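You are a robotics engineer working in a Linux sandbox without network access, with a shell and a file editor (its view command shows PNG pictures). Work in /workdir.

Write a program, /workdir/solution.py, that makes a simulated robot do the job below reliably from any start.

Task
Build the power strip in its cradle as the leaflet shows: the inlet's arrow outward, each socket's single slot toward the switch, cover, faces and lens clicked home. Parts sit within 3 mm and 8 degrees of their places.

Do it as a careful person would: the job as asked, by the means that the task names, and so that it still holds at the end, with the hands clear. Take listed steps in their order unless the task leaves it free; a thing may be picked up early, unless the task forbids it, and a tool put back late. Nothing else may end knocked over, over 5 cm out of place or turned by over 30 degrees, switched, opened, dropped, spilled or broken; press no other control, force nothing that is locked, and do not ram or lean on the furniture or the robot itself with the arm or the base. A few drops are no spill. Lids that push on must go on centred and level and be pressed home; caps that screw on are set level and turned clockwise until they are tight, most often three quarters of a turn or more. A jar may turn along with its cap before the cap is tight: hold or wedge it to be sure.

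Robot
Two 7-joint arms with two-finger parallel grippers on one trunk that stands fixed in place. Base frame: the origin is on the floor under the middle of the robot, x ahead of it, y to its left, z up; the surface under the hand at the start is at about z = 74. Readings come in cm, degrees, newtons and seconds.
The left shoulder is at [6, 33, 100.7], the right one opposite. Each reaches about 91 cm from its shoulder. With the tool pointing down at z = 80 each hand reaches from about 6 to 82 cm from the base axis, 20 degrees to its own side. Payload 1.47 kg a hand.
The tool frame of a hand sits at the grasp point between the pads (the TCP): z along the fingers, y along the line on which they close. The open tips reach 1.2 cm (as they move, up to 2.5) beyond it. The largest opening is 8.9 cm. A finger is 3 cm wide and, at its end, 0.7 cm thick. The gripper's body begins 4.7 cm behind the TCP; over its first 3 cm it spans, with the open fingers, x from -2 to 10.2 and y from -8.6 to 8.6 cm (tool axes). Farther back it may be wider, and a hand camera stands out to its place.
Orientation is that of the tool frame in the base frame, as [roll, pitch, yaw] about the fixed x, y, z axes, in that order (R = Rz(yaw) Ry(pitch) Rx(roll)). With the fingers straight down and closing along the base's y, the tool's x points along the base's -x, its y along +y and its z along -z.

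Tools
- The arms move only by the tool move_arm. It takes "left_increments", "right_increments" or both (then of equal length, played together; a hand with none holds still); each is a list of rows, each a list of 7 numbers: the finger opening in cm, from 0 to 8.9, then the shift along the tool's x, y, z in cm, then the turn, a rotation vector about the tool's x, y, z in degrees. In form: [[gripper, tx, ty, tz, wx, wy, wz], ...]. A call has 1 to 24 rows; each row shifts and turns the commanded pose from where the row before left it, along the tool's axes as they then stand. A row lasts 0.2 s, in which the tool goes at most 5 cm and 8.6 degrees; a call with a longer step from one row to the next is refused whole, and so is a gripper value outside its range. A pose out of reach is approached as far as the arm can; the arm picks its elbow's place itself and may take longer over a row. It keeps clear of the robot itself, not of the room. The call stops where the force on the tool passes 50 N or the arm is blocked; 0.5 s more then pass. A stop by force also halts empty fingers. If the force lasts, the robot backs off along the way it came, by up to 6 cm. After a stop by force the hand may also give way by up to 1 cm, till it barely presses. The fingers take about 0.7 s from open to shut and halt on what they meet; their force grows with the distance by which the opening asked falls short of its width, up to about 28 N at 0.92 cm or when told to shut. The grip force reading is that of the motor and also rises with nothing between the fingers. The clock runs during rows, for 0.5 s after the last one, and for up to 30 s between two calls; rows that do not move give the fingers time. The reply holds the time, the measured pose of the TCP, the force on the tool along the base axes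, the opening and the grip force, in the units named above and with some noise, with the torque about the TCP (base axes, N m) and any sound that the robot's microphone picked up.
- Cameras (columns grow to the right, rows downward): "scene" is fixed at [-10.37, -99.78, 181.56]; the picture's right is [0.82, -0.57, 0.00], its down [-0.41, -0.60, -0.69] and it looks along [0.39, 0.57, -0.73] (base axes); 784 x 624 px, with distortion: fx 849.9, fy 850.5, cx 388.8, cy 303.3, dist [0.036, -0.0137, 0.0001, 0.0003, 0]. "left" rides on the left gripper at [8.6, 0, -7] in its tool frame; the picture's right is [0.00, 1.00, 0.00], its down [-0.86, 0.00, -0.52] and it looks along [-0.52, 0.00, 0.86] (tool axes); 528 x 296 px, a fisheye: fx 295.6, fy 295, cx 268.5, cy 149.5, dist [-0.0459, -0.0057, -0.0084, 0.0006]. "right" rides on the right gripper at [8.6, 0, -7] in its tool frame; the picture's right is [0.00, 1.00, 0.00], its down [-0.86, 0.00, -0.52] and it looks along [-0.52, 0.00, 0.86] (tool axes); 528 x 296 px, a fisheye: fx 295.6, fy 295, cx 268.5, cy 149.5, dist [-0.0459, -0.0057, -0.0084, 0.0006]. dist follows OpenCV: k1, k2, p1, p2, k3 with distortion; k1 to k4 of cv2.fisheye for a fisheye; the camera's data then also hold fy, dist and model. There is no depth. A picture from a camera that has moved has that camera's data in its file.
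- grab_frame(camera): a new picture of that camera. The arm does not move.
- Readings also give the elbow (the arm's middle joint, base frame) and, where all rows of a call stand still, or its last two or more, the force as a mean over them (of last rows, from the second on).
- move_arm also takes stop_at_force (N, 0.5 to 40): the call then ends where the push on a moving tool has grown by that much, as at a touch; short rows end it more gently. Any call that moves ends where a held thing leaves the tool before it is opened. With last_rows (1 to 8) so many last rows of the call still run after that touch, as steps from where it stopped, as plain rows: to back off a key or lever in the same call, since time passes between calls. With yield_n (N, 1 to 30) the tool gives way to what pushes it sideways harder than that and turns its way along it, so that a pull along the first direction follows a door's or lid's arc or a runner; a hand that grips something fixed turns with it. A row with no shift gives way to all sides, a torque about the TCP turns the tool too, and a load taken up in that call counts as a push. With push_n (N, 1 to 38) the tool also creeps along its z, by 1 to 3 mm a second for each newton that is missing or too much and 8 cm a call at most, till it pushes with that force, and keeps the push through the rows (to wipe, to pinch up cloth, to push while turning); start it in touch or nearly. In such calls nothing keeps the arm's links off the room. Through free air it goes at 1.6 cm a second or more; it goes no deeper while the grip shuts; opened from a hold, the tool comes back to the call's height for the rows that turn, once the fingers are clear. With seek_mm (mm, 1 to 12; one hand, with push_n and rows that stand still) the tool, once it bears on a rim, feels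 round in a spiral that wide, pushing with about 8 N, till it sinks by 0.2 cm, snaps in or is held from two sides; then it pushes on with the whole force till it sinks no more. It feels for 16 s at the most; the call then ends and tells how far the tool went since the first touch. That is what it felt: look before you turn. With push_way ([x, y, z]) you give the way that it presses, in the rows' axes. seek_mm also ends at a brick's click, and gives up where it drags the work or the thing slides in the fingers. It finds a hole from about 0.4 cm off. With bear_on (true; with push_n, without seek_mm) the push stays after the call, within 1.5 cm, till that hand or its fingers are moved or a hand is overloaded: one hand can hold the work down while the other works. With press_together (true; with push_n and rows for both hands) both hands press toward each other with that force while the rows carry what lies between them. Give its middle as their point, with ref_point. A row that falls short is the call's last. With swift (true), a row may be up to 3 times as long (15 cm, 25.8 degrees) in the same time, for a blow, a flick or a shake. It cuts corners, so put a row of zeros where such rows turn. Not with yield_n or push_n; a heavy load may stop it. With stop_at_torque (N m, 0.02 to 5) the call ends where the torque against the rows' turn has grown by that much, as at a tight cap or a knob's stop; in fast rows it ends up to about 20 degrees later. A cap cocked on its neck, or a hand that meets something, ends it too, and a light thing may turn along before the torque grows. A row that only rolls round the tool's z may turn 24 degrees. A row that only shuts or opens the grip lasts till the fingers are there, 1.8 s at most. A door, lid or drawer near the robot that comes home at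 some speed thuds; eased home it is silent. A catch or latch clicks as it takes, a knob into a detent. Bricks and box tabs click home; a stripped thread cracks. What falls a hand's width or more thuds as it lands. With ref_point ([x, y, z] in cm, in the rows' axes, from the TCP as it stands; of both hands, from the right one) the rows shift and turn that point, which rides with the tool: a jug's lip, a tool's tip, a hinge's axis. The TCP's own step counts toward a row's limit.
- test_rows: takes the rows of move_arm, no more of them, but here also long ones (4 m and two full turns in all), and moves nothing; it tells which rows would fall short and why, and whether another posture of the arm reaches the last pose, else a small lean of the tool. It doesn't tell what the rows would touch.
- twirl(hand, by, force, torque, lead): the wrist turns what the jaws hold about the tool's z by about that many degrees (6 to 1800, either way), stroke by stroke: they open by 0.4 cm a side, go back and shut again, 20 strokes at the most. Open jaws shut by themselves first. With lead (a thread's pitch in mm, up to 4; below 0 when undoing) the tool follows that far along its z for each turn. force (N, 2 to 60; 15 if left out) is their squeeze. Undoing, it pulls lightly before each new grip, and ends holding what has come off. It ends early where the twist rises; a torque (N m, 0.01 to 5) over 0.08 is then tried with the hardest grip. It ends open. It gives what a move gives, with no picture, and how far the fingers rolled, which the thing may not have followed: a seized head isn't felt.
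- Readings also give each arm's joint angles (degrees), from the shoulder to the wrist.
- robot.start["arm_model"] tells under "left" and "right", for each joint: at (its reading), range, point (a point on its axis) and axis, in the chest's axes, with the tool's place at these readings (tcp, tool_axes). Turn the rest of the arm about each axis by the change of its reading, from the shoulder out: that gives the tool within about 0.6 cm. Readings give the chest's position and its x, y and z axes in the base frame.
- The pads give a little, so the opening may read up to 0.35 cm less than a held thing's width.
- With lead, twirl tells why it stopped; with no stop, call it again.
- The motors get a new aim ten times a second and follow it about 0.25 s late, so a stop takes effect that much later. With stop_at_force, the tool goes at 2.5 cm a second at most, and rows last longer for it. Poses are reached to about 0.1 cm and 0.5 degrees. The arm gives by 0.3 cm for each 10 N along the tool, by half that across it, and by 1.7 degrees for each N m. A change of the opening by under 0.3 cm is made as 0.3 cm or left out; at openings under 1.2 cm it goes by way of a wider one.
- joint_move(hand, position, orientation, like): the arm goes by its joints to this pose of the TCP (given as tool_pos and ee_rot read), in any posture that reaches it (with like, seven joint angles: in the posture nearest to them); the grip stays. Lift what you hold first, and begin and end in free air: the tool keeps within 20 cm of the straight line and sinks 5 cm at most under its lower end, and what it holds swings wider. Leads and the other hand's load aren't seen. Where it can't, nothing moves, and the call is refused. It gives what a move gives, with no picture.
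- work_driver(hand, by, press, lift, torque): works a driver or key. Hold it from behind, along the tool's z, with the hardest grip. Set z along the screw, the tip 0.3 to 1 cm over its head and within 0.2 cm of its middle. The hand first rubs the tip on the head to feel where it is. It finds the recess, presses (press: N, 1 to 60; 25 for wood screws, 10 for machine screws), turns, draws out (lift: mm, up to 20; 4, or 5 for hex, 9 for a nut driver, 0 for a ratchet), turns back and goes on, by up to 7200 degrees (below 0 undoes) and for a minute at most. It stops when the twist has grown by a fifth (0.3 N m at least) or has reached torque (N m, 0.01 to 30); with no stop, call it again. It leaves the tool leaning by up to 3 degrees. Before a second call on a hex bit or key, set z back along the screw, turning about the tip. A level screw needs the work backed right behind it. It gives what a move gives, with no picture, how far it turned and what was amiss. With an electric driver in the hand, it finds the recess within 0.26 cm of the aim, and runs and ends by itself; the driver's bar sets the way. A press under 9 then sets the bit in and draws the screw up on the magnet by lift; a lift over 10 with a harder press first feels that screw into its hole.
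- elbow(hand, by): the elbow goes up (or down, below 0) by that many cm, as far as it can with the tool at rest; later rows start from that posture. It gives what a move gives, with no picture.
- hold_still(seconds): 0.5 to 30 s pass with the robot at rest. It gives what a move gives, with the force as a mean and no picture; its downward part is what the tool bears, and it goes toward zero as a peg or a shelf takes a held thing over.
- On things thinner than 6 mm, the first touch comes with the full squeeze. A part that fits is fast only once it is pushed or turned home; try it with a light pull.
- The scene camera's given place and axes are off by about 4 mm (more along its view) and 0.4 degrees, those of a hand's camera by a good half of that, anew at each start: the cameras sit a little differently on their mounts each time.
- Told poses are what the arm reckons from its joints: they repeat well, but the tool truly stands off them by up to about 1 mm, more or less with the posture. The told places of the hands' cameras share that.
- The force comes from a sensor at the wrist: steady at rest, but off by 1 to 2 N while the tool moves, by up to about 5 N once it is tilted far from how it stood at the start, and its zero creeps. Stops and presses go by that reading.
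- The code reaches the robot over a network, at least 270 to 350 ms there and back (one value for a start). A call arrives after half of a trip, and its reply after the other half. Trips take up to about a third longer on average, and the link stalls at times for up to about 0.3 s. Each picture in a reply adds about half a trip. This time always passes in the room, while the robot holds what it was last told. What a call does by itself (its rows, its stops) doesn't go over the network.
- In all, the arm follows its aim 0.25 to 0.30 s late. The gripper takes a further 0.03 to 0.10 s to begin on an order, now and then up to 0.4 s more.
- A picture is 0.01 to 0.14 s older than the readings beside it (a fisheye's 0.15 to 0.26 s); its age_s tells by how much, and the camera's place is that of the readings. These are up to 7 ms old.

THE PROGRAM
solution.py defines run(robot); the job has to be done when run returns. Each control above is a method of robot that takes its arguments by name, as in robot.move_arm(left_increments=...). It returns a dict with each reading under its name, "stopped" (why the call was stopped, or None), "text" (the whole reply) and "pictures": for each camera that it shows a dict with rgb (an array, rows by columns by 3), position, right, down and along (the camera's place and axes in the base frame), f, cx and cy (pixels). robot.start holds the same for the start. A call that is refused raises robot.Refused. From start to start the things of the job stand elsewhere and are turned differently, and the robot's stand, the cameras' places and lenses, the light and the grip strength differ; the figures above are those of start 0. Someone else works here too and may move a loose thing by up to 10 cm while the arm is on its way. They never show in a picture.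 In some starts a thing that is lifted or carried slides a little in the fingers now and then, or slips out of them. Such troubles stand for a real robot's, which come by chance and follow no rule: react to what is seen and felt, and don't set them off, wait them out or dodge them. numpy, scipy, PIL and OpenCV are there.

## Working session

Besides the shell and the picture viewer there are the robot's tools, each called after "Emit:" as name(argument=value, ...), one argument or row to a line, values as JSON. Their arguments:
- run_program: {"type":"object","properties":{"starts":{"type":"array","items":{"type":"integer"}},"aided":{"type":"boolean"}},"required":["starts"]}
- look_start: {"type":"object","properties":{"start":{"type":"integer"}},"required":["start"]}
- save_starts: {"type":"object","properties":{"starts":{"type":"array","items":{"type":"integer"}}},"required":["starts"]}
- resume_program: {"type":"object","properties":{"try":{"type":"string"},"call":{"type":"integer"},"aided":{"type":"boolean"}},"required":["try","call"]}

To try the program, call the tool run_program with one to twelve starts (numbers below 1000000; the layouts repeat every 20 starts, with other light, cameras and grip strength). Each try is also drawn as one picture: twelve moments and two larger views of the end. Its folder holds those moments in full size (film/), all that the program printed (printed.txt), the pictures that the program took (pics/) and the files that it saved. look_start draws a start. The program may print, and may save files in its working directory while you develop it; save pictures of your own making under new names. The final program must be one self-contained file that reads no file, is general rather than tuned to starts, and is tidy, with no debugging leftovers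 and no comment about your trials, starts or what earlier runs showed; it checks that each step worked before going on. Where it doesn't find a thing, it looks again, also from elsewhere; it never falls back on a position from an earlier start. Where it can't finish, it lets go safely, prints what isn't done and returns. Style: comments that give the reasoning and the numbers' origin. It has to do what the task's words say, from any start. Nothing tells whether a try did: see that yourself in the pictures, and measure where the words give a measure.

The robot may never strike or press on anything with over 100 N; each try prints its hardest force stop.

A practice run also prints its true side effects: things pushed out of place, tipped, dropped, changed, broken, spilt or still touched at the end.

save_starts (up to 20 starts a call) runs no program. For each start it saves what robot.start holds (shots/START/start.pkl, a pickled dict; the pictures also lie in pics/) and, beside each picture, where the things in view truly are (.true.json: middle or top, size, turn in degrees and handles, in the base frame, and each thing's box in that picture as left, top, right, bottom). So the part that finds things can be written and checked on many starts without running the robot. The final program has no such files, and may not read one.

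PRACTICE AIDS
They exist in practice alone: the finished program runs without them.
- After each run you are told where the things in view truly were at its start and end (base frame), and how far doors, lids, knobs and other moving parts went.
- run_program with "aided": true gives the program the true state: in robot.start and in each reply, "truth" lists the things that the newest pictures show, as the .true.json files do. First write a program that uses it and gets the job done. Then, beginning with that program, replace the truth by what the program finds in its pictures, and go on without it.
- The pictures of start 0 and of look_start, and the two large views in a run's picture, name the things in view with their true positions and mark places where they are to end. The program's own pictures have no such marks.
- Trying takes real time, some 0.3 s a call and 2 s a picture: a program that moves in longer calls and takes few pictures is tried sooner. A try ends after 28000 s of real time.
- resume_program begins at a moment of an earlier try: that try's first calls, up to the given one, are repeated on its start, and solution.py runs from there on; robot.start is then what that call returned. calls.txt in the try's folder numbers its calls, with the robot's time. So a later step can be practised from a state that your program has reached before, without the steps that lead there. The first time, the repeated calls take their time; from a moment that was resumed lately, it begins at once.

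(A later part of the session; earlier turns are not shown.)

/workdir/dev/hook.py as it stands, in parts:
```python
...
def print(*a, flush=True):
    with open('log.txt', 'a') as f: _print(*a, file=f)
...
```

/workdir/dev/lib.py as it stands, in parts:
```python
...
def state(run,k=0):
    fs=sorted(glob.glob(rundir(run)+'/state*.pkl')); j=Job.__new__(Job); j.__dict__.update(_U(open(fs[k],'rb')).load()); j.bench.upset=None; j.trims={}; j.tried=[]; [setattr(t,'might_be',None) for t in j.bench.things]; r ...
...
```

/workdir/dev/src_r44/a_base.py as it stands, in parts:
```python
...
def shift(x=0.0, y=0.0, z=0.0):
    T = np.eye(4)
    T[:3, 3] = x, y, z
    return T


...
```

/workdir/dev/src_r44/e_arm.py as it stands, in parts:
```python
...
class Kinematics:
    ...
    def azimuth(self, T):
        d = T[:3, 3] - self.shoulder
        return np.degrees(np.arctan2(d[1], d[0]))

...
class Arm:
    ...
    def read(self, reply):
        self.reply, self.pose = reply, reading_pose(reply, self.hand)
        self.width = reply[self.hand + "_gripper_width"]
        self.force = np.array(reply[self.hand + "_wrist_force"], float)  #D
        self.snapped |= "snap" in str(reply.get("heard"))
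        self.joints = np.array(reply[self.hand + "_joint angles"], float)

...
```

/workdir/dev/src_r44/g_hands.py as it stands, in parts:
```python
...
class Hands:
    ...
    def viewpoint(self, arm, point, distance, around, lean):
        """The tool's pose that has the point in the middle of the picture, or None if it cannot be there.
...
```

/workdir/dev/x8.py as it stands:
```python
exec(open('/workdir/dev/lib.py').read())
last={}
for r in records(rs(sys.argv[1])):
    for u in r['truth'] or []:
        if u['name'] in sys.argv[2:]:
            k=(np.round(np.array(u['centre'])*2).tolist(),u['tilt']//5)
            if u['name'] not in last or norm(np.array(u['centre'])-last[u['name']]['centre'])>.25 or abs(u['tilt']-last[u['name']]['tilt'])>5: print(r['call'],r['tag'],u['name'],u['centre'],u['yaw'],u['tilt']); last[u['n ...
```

```bash
cd /workdir && cat dev/sh.py; cat dev/hook.py; ls dev/cases | tr '\n' ' '
```

```text
import sys,glob,cv2,numpy as np
# sh.py RUN[:START] cols pattern...
r=sys.argv[1].split(':')
d=glob.glob('/workdir/runs/%03d_%s'%(int(r[0]),'start'+r[1] if r[1:] else '*'))[0]; cols=int(sys.argv[2])
fs=sum([sorted(glob.glob(f'{d}/v{p}*.jpg')) for p in sys.argv[3:]],[])
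ims=[]
for f in fs:
    im=cv2.imread(f); cv2.putText(im,f.split('/')[-1][:-4],(5,20),0,.7,(0,255,255),2)
    w=min(1056,1700//cols); ims.append(cv2.resize(im,(w,w*592//1056),interpolation=cv2.INTER_AREA))
ims+=[ims[0]*0]*(-len(ims)%cols)
cv2.imwrite('/tmp/a.png',np.vstack([np.hstack(ims[i:i+cols]) for i in range(0,len(ims),cols)]))


import pickle, time, traceback
np.set_printoptions(precision=2, suppress=True, linewidth=220)
DEV = dict(n=0, t0=time.time(), calls=0, robot=None, log=[])
_print = print
def print(*a, flush=True):
    with open('log.txt', 'a') as f: _print(*a, file=f)
def dbg(*a):
    print('[%d]' % DEV['calls'], *[round(float(x), 2) if isinstance(x, (float, np.floating)) else x for x in a], flush=True)
def dbg_move(arm, rows, options):
    off = np.r_[(arm.pose - arm.aim)[:3, 3], untwist(arm.pose @ inv(arm.aim))[3:]]
    extra = {k: v for k, v in arm.reply.items() if not k.startswith(('left', 'right', 'chest', 'stopped in')) and k not in ('truth', 'text', 'time_s', 'stopped', 'pictures')}
    print('    .%d' % DEV['calls'], arm.hand[0], len(rows), options or '', arm.pose[:3, 3], 'off', off, 'F', arm.force, 'w', arm.width, 'J', arm.joints[[2, 3, 6]].round(), (arm.reply['stopped'] or '').replace('the force on the tool changed by as much as was asked; the commanded pose now lies on the row\'s line, as far along as the tool got','F'), extra or '', flush=True)
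def _draw(view, sets, tag, labels=()):
    k = 2
    im = cv2.resize((255 * (view.rgb / 255.) ** .7).astype(np.uint8), None, fx=k, fy=k, interpolation=cv2.INTER_CUBIC)
    for n, uv in enumerate(sets):
        for u in uv: cv2.circle(im, tuple(int(round(a * 16)) for a in (u + .5) * k - .5), 7, (255, 0, 255) if n == 0 or labels else (0, 255, 0), -1, cv2.LINE_AA, 4)
        if labels and len(uv): cv2.putText(im, labels[n], tuple(int(a) for a in uv.min(0) * k), 0, .45, (255, 255, 0), 1)
    cv2.imwrite('v%03d_%s.jpg' % (DEV['calls'], tag), im[..., ::-1], [cv2.IMWRITE_JPEG_QUALITY, 88])
def kind_id(k): return k.name if k.part is k else k.part.name if k.stray else '%s %d' % (k.name, k.part.toppled.index(k))
ALL_KINDS = {kind_id(k): k for p in list(globals().values()) if isinstance(p, Kind) for k in [p] + p.toppled}
def _keep(tag, view, things, **more):
    d = {k: v for k, v in view.data.items() if k != 'rgb'}
    d['png'] = cv2.imencode('.png', view.rgb)[1]
    rec = dict(tag=tag, call=DEV['calls'], pic=d, hand=view.arm.hand, lens=view.arm.lens.copy(), mount=view.arm.mount, width=view.arm.width,
               things=[(kind_id(t.kind), t.pose @ (t.kind.lie if t.kind.stray else np.eye(4)), t.loose, t.seen_from) for t in things], truth=DEV.get('truth'), expect=DEV.get('expect'), **more)
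    with open('log.pkl', 'ab') as f: pickle.dump(rec, f)
def dbg_view(tag, view, things, **more):
    _draw(view, [seen_edges(view, t.kind.shape, inv(view.pose) @ t.pose)[2] for t in things], tag, [t.kind.name.split()[-1][:5] + kind_id(t.kind)[-1] * (t.kind.part is not t.kind) for t in things])
    _keep(tag, view, things, **more)
def dbg_terms(tag, view, terms, x):
    _draw(view, [seen_edges(v, s, p(x))[2] for v, s, p in terms], tag)
    job = DEV['job']
    _keep(tag, view, job.bench.things, load=view.arm.load and (kind_id(view.arm.load[0].kind), view.arm.load[1]))
def dbg_find(*a): pass
def dbg_tries(tries, views):
    if len(views) > 1: dbg('IDENTIFY', len(views), ['%s %.0f: %.0f' % (kind_id(t.kind), heading(t.pose), s) for s, t in sorted(tries, key=lambda p: -p[0])[:3]])
def dbg_things(things):
    for t in things: dbg('  thing', t.kind.name, t.middle, heading(t.pose), t.seen_from, t.loose)
class _Robot:
    def __init__(s, r): s._r = r; s.start = r.start; s.Refused = r.Refused
    def __getattr__(s, n):
        f = getattr(s._r, n)
        def g(**k):
            DEV['calls'] += 1; DEV['n'] += 1
            if DEV['n'] > DEV_CALLS: DEV['lost'] = (SHELL, 0); raise _Lost()
            r = f(**k)
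            if 'truth' in r and n == 'grab_frame': DEV['truth'] = r['truth']
            return r
        return g
import io, base64
class _P(pickle.Pickler):
    def persistent_id(s, o):
        if isinstance(o, _Robot): return 'robot'
        if isinstance(o, Kind): return 'kind:' + kind_id(o)
        if o is DEV['robot'].Refused: return 'refused'
        if isinstance(o, type) and o.__module__ == Job.__module__: return 'cls:' + o.__name__
class _U(pickle.Unpickler):
    def persistent_load(s, i):
        if i == 'robot': return DEV['robot']
        if i[:4] == 'cls:': return globals()[i[4:]]
        if i == 'refused': return DEV['robot'].Refused
        return ALL_KINDS[i[5:]]
def dbg_state(job):
    with open('state%04d.pkl' % DEV['calls'], 'wb') as f: _P(f).dump(job.__dict__)
    dbg('STATE step', job.done, 'time', max(a.reply['time_s'] for a in job.arms))
RESUME = None
DEV_CALLS = 1300
Job.done = property(lambda s: len(STEPS) - len(s.todo))
_run = run
_init = Job.__init__
def _init2(self, robot):
    DEV['job'] = self; DEV['robot'] = robot
    if RESUME:
        import zlib
        t, call, data, lost = min(RESUME, key=lambda r: abs(r[0] - robot.start['time_s']))
        self.__dict__.update(_U(io.BytesIO(zlib.decompress(base64.b64decode(data)))).load()); DEV['calls'] = call
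        if 'todo' not in self.__dict__: self.todo = STEPS[self.__dict__.pop('done'):]
        if lost:
            for a in self.arms: a.read(robot.start); a.aim = a.pose; a.opening = min(a.width, OPEN)
            self.working = max(self.arms, key=lambda a: norm((a.pose - self.waiting_pose(a))[:2, 3]))
            self.bench.forget(self.bench.loose(self.todo[0][0])); DEV['dropped'] = self.done
    else: _init(self, robot)
Job.__init__ = _init2
def run(robot):
    try: _run(_Robot(robot))
    except Exception: print(traceback.format_exc())
    _print('real', round(time.time() - DEV['t0']), 'cpu', round(time.process_time()), 'steps', DEV['job'].done, [l.strip()[:70] for l in open('log.txt') if 'TROUBLE' in l or 'Not done' in l or 'Error' in l][:0])

# ---- test of righting: lay parts over on purpose before their step
DEV_TOPPLE = ()
_fit = Job.fit_part
def _lay(job, thing, angle):
    k = copy.copy(thing.kind); k.grips = [(angle, k.size[1 - angle // 90 % 2], max(.25, k.size[2] - 2), 0)]
    E = job.tippings(k)
    for _ in range(4):
        p = job.direct_plan(thing, E) or job.relay_plan(thing, E)
        thing = job.look_closely(p); p = job.pick_plan(thing, Ending(*p[:6]))
        job.pick(p); job.set_down(p.arm, p.goal)
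        if p.action == 'tip': return p.goal
        thing = Thing(thing.kind, p.goal); job.bench.things.append(thing)
def _verdict(job, part):
    if DEV.get('expect') is not None:
        E = DEV['expect']; t = min(job.bench.loose(part), key=lambda t: norm(t.middle - E[:3, 3])); P = t.pose @ t.kind.lie
        err = min(norm(untwist(inv(P) @ E @ turn(z=360 * i / part.turns))[3:]) for i in range(part.turns))
        dbg('VERDICT', part.name, kind_id(t.kind), 'RIGHT' if err < 35 else 'WRONG', round(err), [(u['centre'], u['yaw'], u['tilt']) for u in DEV.get('truth') or [] if norm(np.array(u['centre']) - t.middle) < 1.5])
_set = Job.set_down
def _set2(job, arm, goal):
    DEV['expect'] = goal @ arm.load[0].kind.lie; _set(job, arm, goal)
Job.set_down = _set2
def _drop_rail(job, n):
    p = job.plan(RAIL, job.insertions(RAIL, job.strip @ STEPS[1][1])); thing = job.look_closely(p); p = job.pick_plan(thing, Ending(*p[:6])); job.pick(p); arm = p.arm
    for spot in job.free_spots(np.array([42., -20.]), RAIL):
        goal = shift(*spot) @ turn(z=heading(thing.pose) + n % 5 * 20)
        if job.bench.clear_for(RAIL, goal) and job.hand_room(arm, goal @ p.grasp, 5) > 1: break
    job.travel(arm, goal @ p.grasp); arm.go(between(arm.aim, shift(z=3) @ goal @ p.grasp @ turn(x=15 * (n % 2 * 2 - 1)))); arm.load = None; arm.grip(5); arm.go(between(arm.aim, shift(z=7) @ goal @ p.grasp)); job.last_seen[RAIL] = goal[:3, 3]
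def _stock(job, part):
    job.resolve_doubts()
    while len(job.bench.all_of(part)) < part.count: job.search(part, job.last_seen[part])
    _verdict(job, part)
def _fit2(job, part, place):
    n = DEV.setdefault('seed', int(abs(job.strip[0, 3]) * 100)) + job.done
    if job.done in DEV_TOPPLE and (part.toppled) and DEV.get('toppled') != job.done:
        DEV['toppled'] = job.done
        try:
            if part is RAIL: _drop_rail(job, n)
            else:
                things = sorted(job.bench.loose(part), key=lambda t: -norm(t.middle[:2] - MIDDLE)); _lay(job, things[0], n % 4 * 90 * (part is not LENS)); _stock(job, part)
                t = [t for t in job.bench.loose(part) if t.kind is not part]
                if t and (n % 3 == 2 or part in (FACE, LENS) and n % 2) and part is not SWITCH: _lay(job, t[0], 180); _stock(job, part)
                for _ in range(8):
                    if all(t.kind is part for t in job.bench.loose(part)): break
                    p = job.plan(part, []); dbg('PLAN', kind_id(p.thing.kind), p.action, p.arm.hand, p.thing.middle); t = job.look_closely(p); p = t and job.pick_plan(t, Ending(*p[:6]))
                    if p:
                        job.pick(p); job.set_down(p.arm, p.goal)
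                        if p.action == 'set down': job.bench.things.append(Thing(t.kind, p.goal))
                    _stock(job, part)
        except Exception:
            print('DEV', traceback.format_exc())
            if job.working.load: job.put_aside(job.working)
    DEV['expect'] = None
    if DEV_NOFIT and job.done > 2: return
    return _fit(job, part, place)
DEV_NOFIT = False
Job.fit_part = _fit2

# ---- simulated slips: open the fingers late in the carry
DEV_DROP = None   # function (seed, step) -> rows before the end, or None
DEV_RECORD = False
_play = Arm.play
_insert = Job.insert
def _insert2(job, plan):
    seed = DEV.setdefault('seed', int(abs(job.strip[0, 3]) * 1000 + abs(job.strip[1, 3]) * 1000))
    DEV['drop'] = None
    if DEV_DROP and DEV.get('dropped') != job.done:
        DEV['drop'] = DEV_DROP(np.random.default_rng([seed, job.done]), job.done, seed); DEV['dropped'] = job.done; DEV['goal'] = plan.goal
    return _insert(job, plan)
Job.insert = _insert2
def _play2(arm, poses, **options):
    k = DEV.get('drop')
    if k is None or k < 0 or not arm.load or options or norm((poses[-1] @ arm.load[1] - DEV['goal'])[:2, 3]) > .5: return _play(arm, poses, **options)
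    DEV['drop'] = None
    if len(poses) > 24: _play(arm, poses[:-12]); poses = poses[-12:]
    steps = [untwist(inv(a) @ b) for a, b in zip([arm.aim] + poses, poses)]
    wide = arm.width + 1.0
    rows = [[float(v) for v in (arm.opening if i < len(steps) - 1 - k else wide, *s)] for i, s in enumerate(steps)]
    arm.read(arm.robot.move_arm(**{arm.hand + '_increments': rows})); arm.aim = arm.pose; arm.opening = wide
    (thing, held), arm.load = arm.load, None
    dbg('DROPPED', thing.kind.name, k, (arm.pose @ held)[:3, 3]); DEV['lost'] = thing.kind.part, (arm.pose @ held)[:3, 3]
    raise Slip(thing.kind, (arm.pose @ held)[:3, 3])
Arm.play = _play2
_seat = Job.seat
def _seat2(job, arm, T):
    if DEV.get('drop') is not None and DEV['drop'] < 0:
        DEV['drop'] = None
        (thing, held), arm.load = arm.load, None
        arm.grip(arm.width + 1.0)
        dbg('DROPPED', thing.kind.name, -1, (arm.pose @ held)[:3, 3]); DEV['lost'] = thing.kind.part, (arm.pose @ held)[:3, 3]
        raise Slip(thing.kind, (arm.pose @ held)[:3, 3])
    return _seat(job, arm, T)
Job.seat = _seat2
_look_at = Hands.look_at
class _Lost(BaseException): pass
_search = Hands.search
def _search2(job, kind, near):
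    DEV['looks'] = 0
    try: return _search(job, kind, near)
    finally: DEV['looks'] = None
def _look_at2(job, point, distance, yaws, leans):
    if DEV_RECORD and DEV.get('looks') is not None and distance >= 30:
        DEV['looks'] += 1
        if DEV['looks'] > 3 and DEV.get('lost'):
            kind, where = DEV['lost']; p = np.array([where[0], where[1], job.bench.level + 2]); dbg_state(job)
            for d, yaw, leans in [(26 + 10 * kind.long, 180, (DOWN, 15)), (26 + 10 * kind.long, 90, (DOWN, 15))] + [(20 + 10 * kind.long, y, (5, 20)) for y in (45, 135, 225, 315)]:
                v = _look_at(job, p, d, [yaw], leans)
                if v: _keep('stray', v, job.bench.things, kind=kind.name, where=where); _draw(v, [], 'stray')
            dbg('LOST', kind.name, where, [(u['name'], u['centre'], u['yaw'], u['tilt']) for u in DEV.get('truth') or [] if u.get('tilt', 0) > 3])
            raise _Lost()
    return _look_at(job, point, distance, yaws, leans)
Hands.search = _search2; Hands.look_at = _look_at2
_run2 = run
def run(robot):
    try: _run2(robot)
    except _Lost: _print('LOST', DEV['job'].done, DEV['lost'][0].name, [l.split('DROPPED ')[1][:16] for l in open('log.txt') if 'DROPPED' in l])
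36_10_110_shell.pkl 36_10_209_shell.pkl 36_10_334_shell.pkl 36_10_394_rail.pkl 36_10_468_rail.pkl 36_10_514_rail.pkl 36_10_760_cover.pkl 36_11_117_shell.pkl 36_11_170_rail.pkl 36_11_184_rail.pkl 36_11_223_rail.pkl 36_11_266_rail.pkl 36_11_537_cover.pkl 36_11_581_cover.pkl 36_11_619_cover.pkl 36_12_105_shell.pkl 36_12_157_rail.pkl 36_12_204_rail.pkl 36_12_239_rail.pkl 36_12_479_cover.pkl 36_13_128_shell.pkl 36_13_180_rail.pkl 36_13_215_rail.pkl 36_13_295_rail.pkl 36_13_352_rail.pkl 36_13_393_rail.pkl 36_13_674_cover.pkl 36_13_757_cover.pkl 36_13_840_cover.pkl 36_13_99_shell.pkl 36_14_106_shell.pkl 36_14_156_rail.pkl 36_14_224_rail.pkl 36_14_568_cover.pkl 36_15_112_shell.pkl 36_15_145_shell.pkl 36_15_203_rail.pkl 36_15_255_rail.pkl 36_15_298_rail.pkl 36_15_576_cover.pkl 36_16_101_shell.pkl 36_16_156_rail.pkl 36_16_193_rail.pkl 36_16_257_rail.pkl 36_16_303_rail.pkl 36_16_326_rail.pkl 36_17_103_shell.pkl 36_17_205_shell.pkl 36_17_315_shell.pkl 36_17_360_rail.pkl 36_17_436_rail.pkl 36_17_775_cover.pkl 36_18_108_shell.pkl 36_18_150_rail.pkl 36_18_203_rail.pkl 36_18_306_rail.pkl 36_18_424_rail.pkl 36_18_667_cover.pkl 36_19_190_shell.pkl 36_19_98_shell.pkl 36_8_106_cover.pkl 36_8_130_shell.pkl 36_8_178_rail.pkl 36_8_258_rail.pkl 36_8_303_rail.pkl 36_8_616_cover.pkl 36_8_659_cover.pkl 36_8_696_cover.pkl 36_9_140_rail.pkl 36_9_174_rail.pkl 36_9_238_rail.pkl 36_9_273_rail.pkl 36_9_301_rail.pkl 36_9_606_cover.pkl 36_9_93_shell.pkl 37_0_144_rail.pkl 37_0_218_rail.pkl 37_0_239_rail.pkl 37_0_94_shell.pkl 37_10_110_shell.pkl 37_10_144_shell.pkl 37_10_196_rail.pkl 37_10_231_rail.pkl 37_10_285_rail.pkl 37_10_549_cover.pkl 37_13_103_shell.pkl 37_13_151_rail.pkl 37_13_176_rail.pkl 37_13_237_rail.pkl 37_13_274_rail.pkl 37_13_595_cover.pkl 37_16_149_rail.pkl 37_16_236_rail.pkl 37_16_305_inlet.pkl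 37_16_396_inlet.pkl 37_16_97_shell.pkl 37_19_145_rail.pkl 37_19_207_rail.pkl 37_19_600_cover.pkl 37_19_685_cover.pkl 37_19_770_cover.pkl 37_19_96_shell.pkl 37_1_108_shell.pkl 37_1_159_rail.pkl 37_1_212_rail.pkl 37_1_465_cover.pkl 37_1_503_cover.pkl 37_1_543_cover.pkl 37_2_143_rail.pkl 37_2_181_rail.pkl 37_2_233_rail.pkl 37_2_267_rail.pkl 37_2_559_cover.pkl 37_2_600_cover.pkl 37_2_641_cover.pkl 37_2_97_shell.pkl 37_3_108_shell.pkl 37_3_158_rail.pkl 37_3_203_rail.pkl 37_3_474_cover.pkl 37_4_161_rail.pkl 37_4_221_rail.pkl 37_4_511_cover.pkl 37_4_98_shell.pkl 37_5_111_shell.pkl 37_5_133_shell.pkl 37_6_149_rail.pkl 37_6_208_rail.pkl 37_6_622_cover.pkl 37_6_662_cover.pkl 37_6_708_cover.pkl 37_6_98_shell.pkl 37_7_110_shell.pkl 37_7_167_rail.pkl 37_7_244_rail.pkl 37_7_266_rail.pkl 44_20_666_face.pkl 44_21_104_shell.pkl 44_21_227_switch.pkl 44_21_671_face.pkl 44_23_190_switch.pkl 44_23_310_resistor.pkl 44_25_351_block.pkl 44_26_183_switch.pkl 44_26_279_switch.pkl 44_26_291_switch.pkl 44_26_436_switch.pkl 44_28_439_block.pkl 44_29_185_switch.pkl 44_29_303_resistor.pkl 44_34_502_shutter.pkl 44_36_260_block.pkl 44_36_345_block.pkl 44_38_190_switch.pkl 44_38_276_resistor.pkl 44_38_362_resistor.pkl 44_38_384_resistor.pkl 44_38_528_resistor.pkl 
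```

```bash
cd /workdir && ls runs/044_start31 | grep "v47[4-9]\|v48[0-2]"; python3 dev/sh.py 44:31 2 474_after 47[5-7]_note 480_close 482_bottom
```

```text
v474_after.jpg
v474_strip.jpg
v475_trouble.jpg
v477_note.jpg
v480_close.jpg
v480_note.jpg
v482_bottom.jpg
```

View /tmp/a.png

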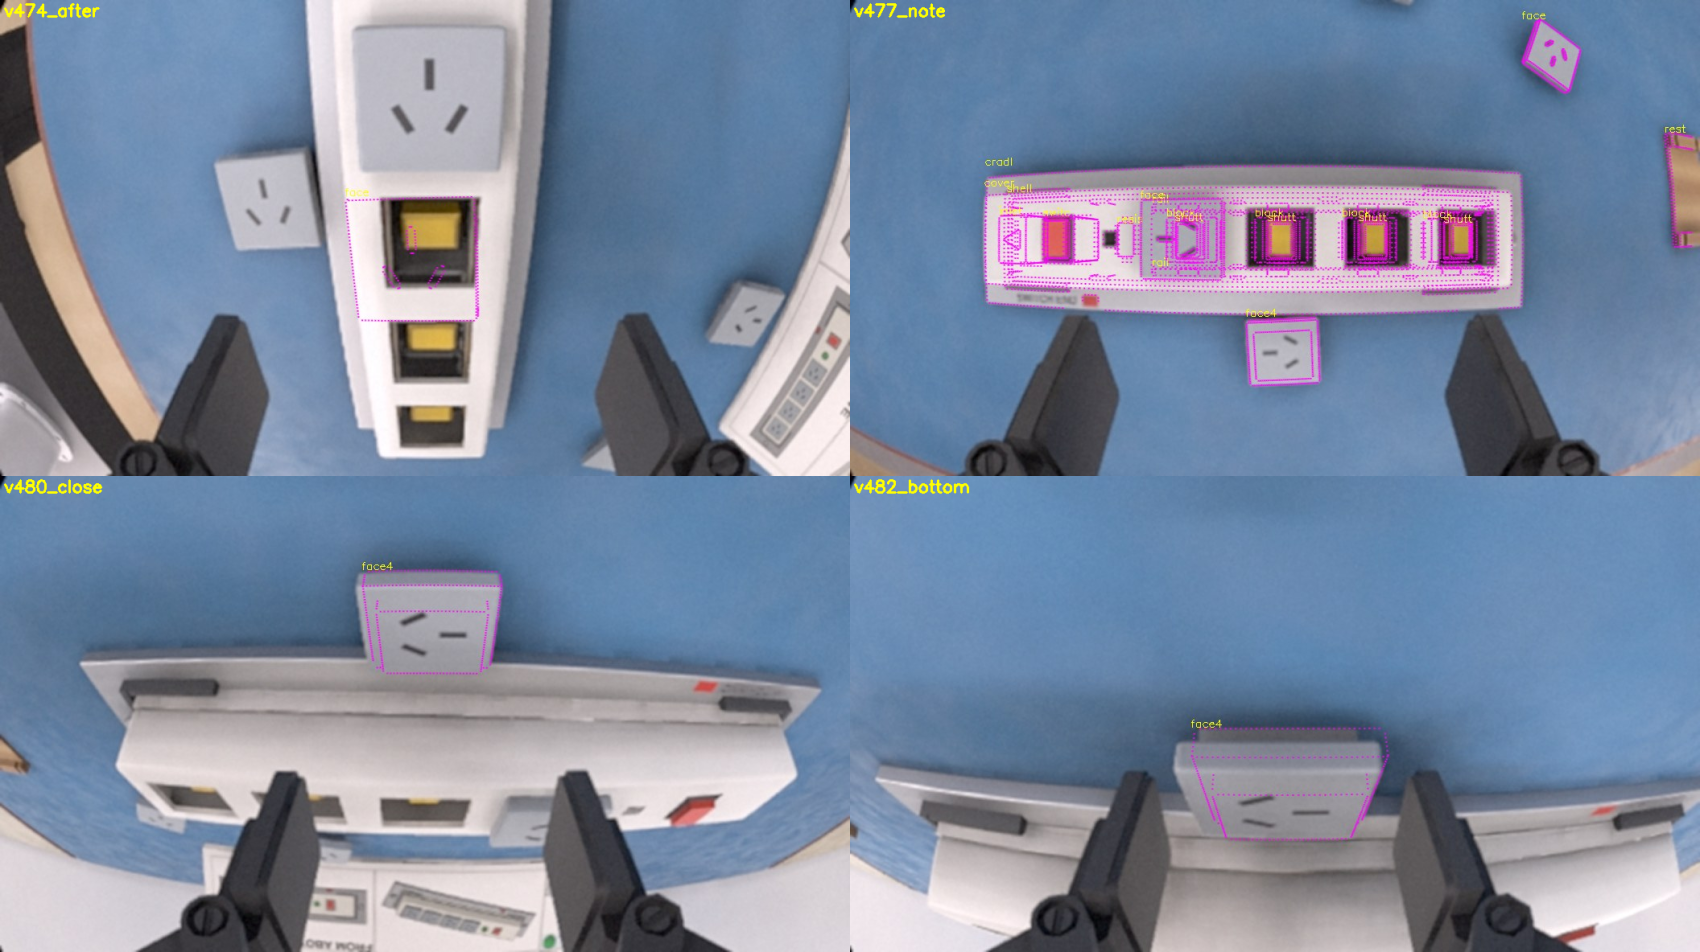

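```bash
cd /workdir && cat > /tmp/t2.py <<'EOF'
exec(open('/workdir/dev/lib.py').read())
j=state((44,31),-1)
p=np.array([44.68,-6.07,74.77])
for d in (16,18,20,22):
  for yaw in (45,135,225,315):
    print(d,yaw,[ (a.hand[0],l) for a in j.arms for l in (-10,5,20) if j.viewpoint(a,p,d,yaw-a.kinematics.azimuth(shift(*p)),l) is not None])
EOF
python3 /tmp/t2.py; python3 dev/x8.py 44:36 'contact block' | tail -8;  python3 dev/x8.py 44:38 'sleeved resistor' | tail -4; python3 dev/x8.py 44:38 'strip cover' | tail -2; grep DROPPED runs/044_start38/log.txt runs/044_start36/log.txt
```

```text
16 45 []
16 135 []
16 225 []
16 315 []
18 45 [('l', -10), ('l', 5), ('l', 20)]
18 135 [('r', -10), ('r', 5), ('r', 20), ('l', -10), ('l', 5), ('l', 20)]
18 225 [('r', -10), ('r', 5), ('r', 20), ('l', -10), ('l', 5), ('l', 20)]
18 315 [('r', -10), ('r', 5), ('r', 20)]
20 45 [('l', -10), ('l', 5), ('l', 20)]
20 135 [('r', -10), ('r', 5), ('r', 20), ('l', -10), ('l', 5), ('l', 20)]
20 225 [('r', -10), ('r', 5), ('r', 20), ('l', -10), ('l', 5), ('l', 20)]
20 315 [('r', -10), ('r', 5), ('r', 20)]
22 45 [('l', -10), ('l', 5), ('l', 20)]
22 135 [('r', -10), ('r', 5), ('r', 20), ('l', -10), ('l', 5), ('l', 20)]
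22 225 [('r', -10), ('r', 5), ('r', 20), ('l', -10), ('l', 5), ('l', 20)]
22 315 [('r', -10), ('r', 5), ('r', 20)]
1238 stray contact block [61.4, -9.5, 78.1] 128.0 105
1238 stray contact block [51.9, -31.3, 76.1] -90.0 0
1238 stray contact block [51.9, -26.1, 76.1] 90.0 0
1238 stray contact block [48.9, 32.2, 75.0] 133.0 0
1239 trouble contact block [61.4, -9.5, 78.1] 128.0 105
1239 trouble contact block [51.9, -31.3, 76.1] -90.0 0
1239 trouble contact block [51.9, -26.1, 76.1] 90.0 0
1239 trouble contact block [48.9, 32.2, 75.0] 133.0 0
23 note sleeved resistor [61.8, 28.3, 74.5] -39.0 0
242 trouble sleeved resistor [60.3, 12.9, 75.9] -39.0 80
23 note strip cover [57.9, -0.1, 75.5] -85.0 0
runs/044_start38/log.txt:[150] DROPPED switch -1 [46.79  6.89 77.15]
runs/044_start38/log.txt:[241] DROPPED resistor 4 [46.89  3.41 81.1 ]
runs/044_start36/log.txt:[226] DROPPED contact block 4 [ 51.82 -20.99  80.8 ]
```

```bash
cd /workdir && DRAW=1 OMP_NUM_THREADS=1 python3 dev/w3.py 44_36_345
```

```text
44:36:345 contact block (128.0, 105) | None err [ 0.1  0.1 -0. ] yaw 129 tilt 106 sc 315 own 0.33 | next 153 err [0.3 0.3 0. ] yaw 127 tilt 76 27s
```

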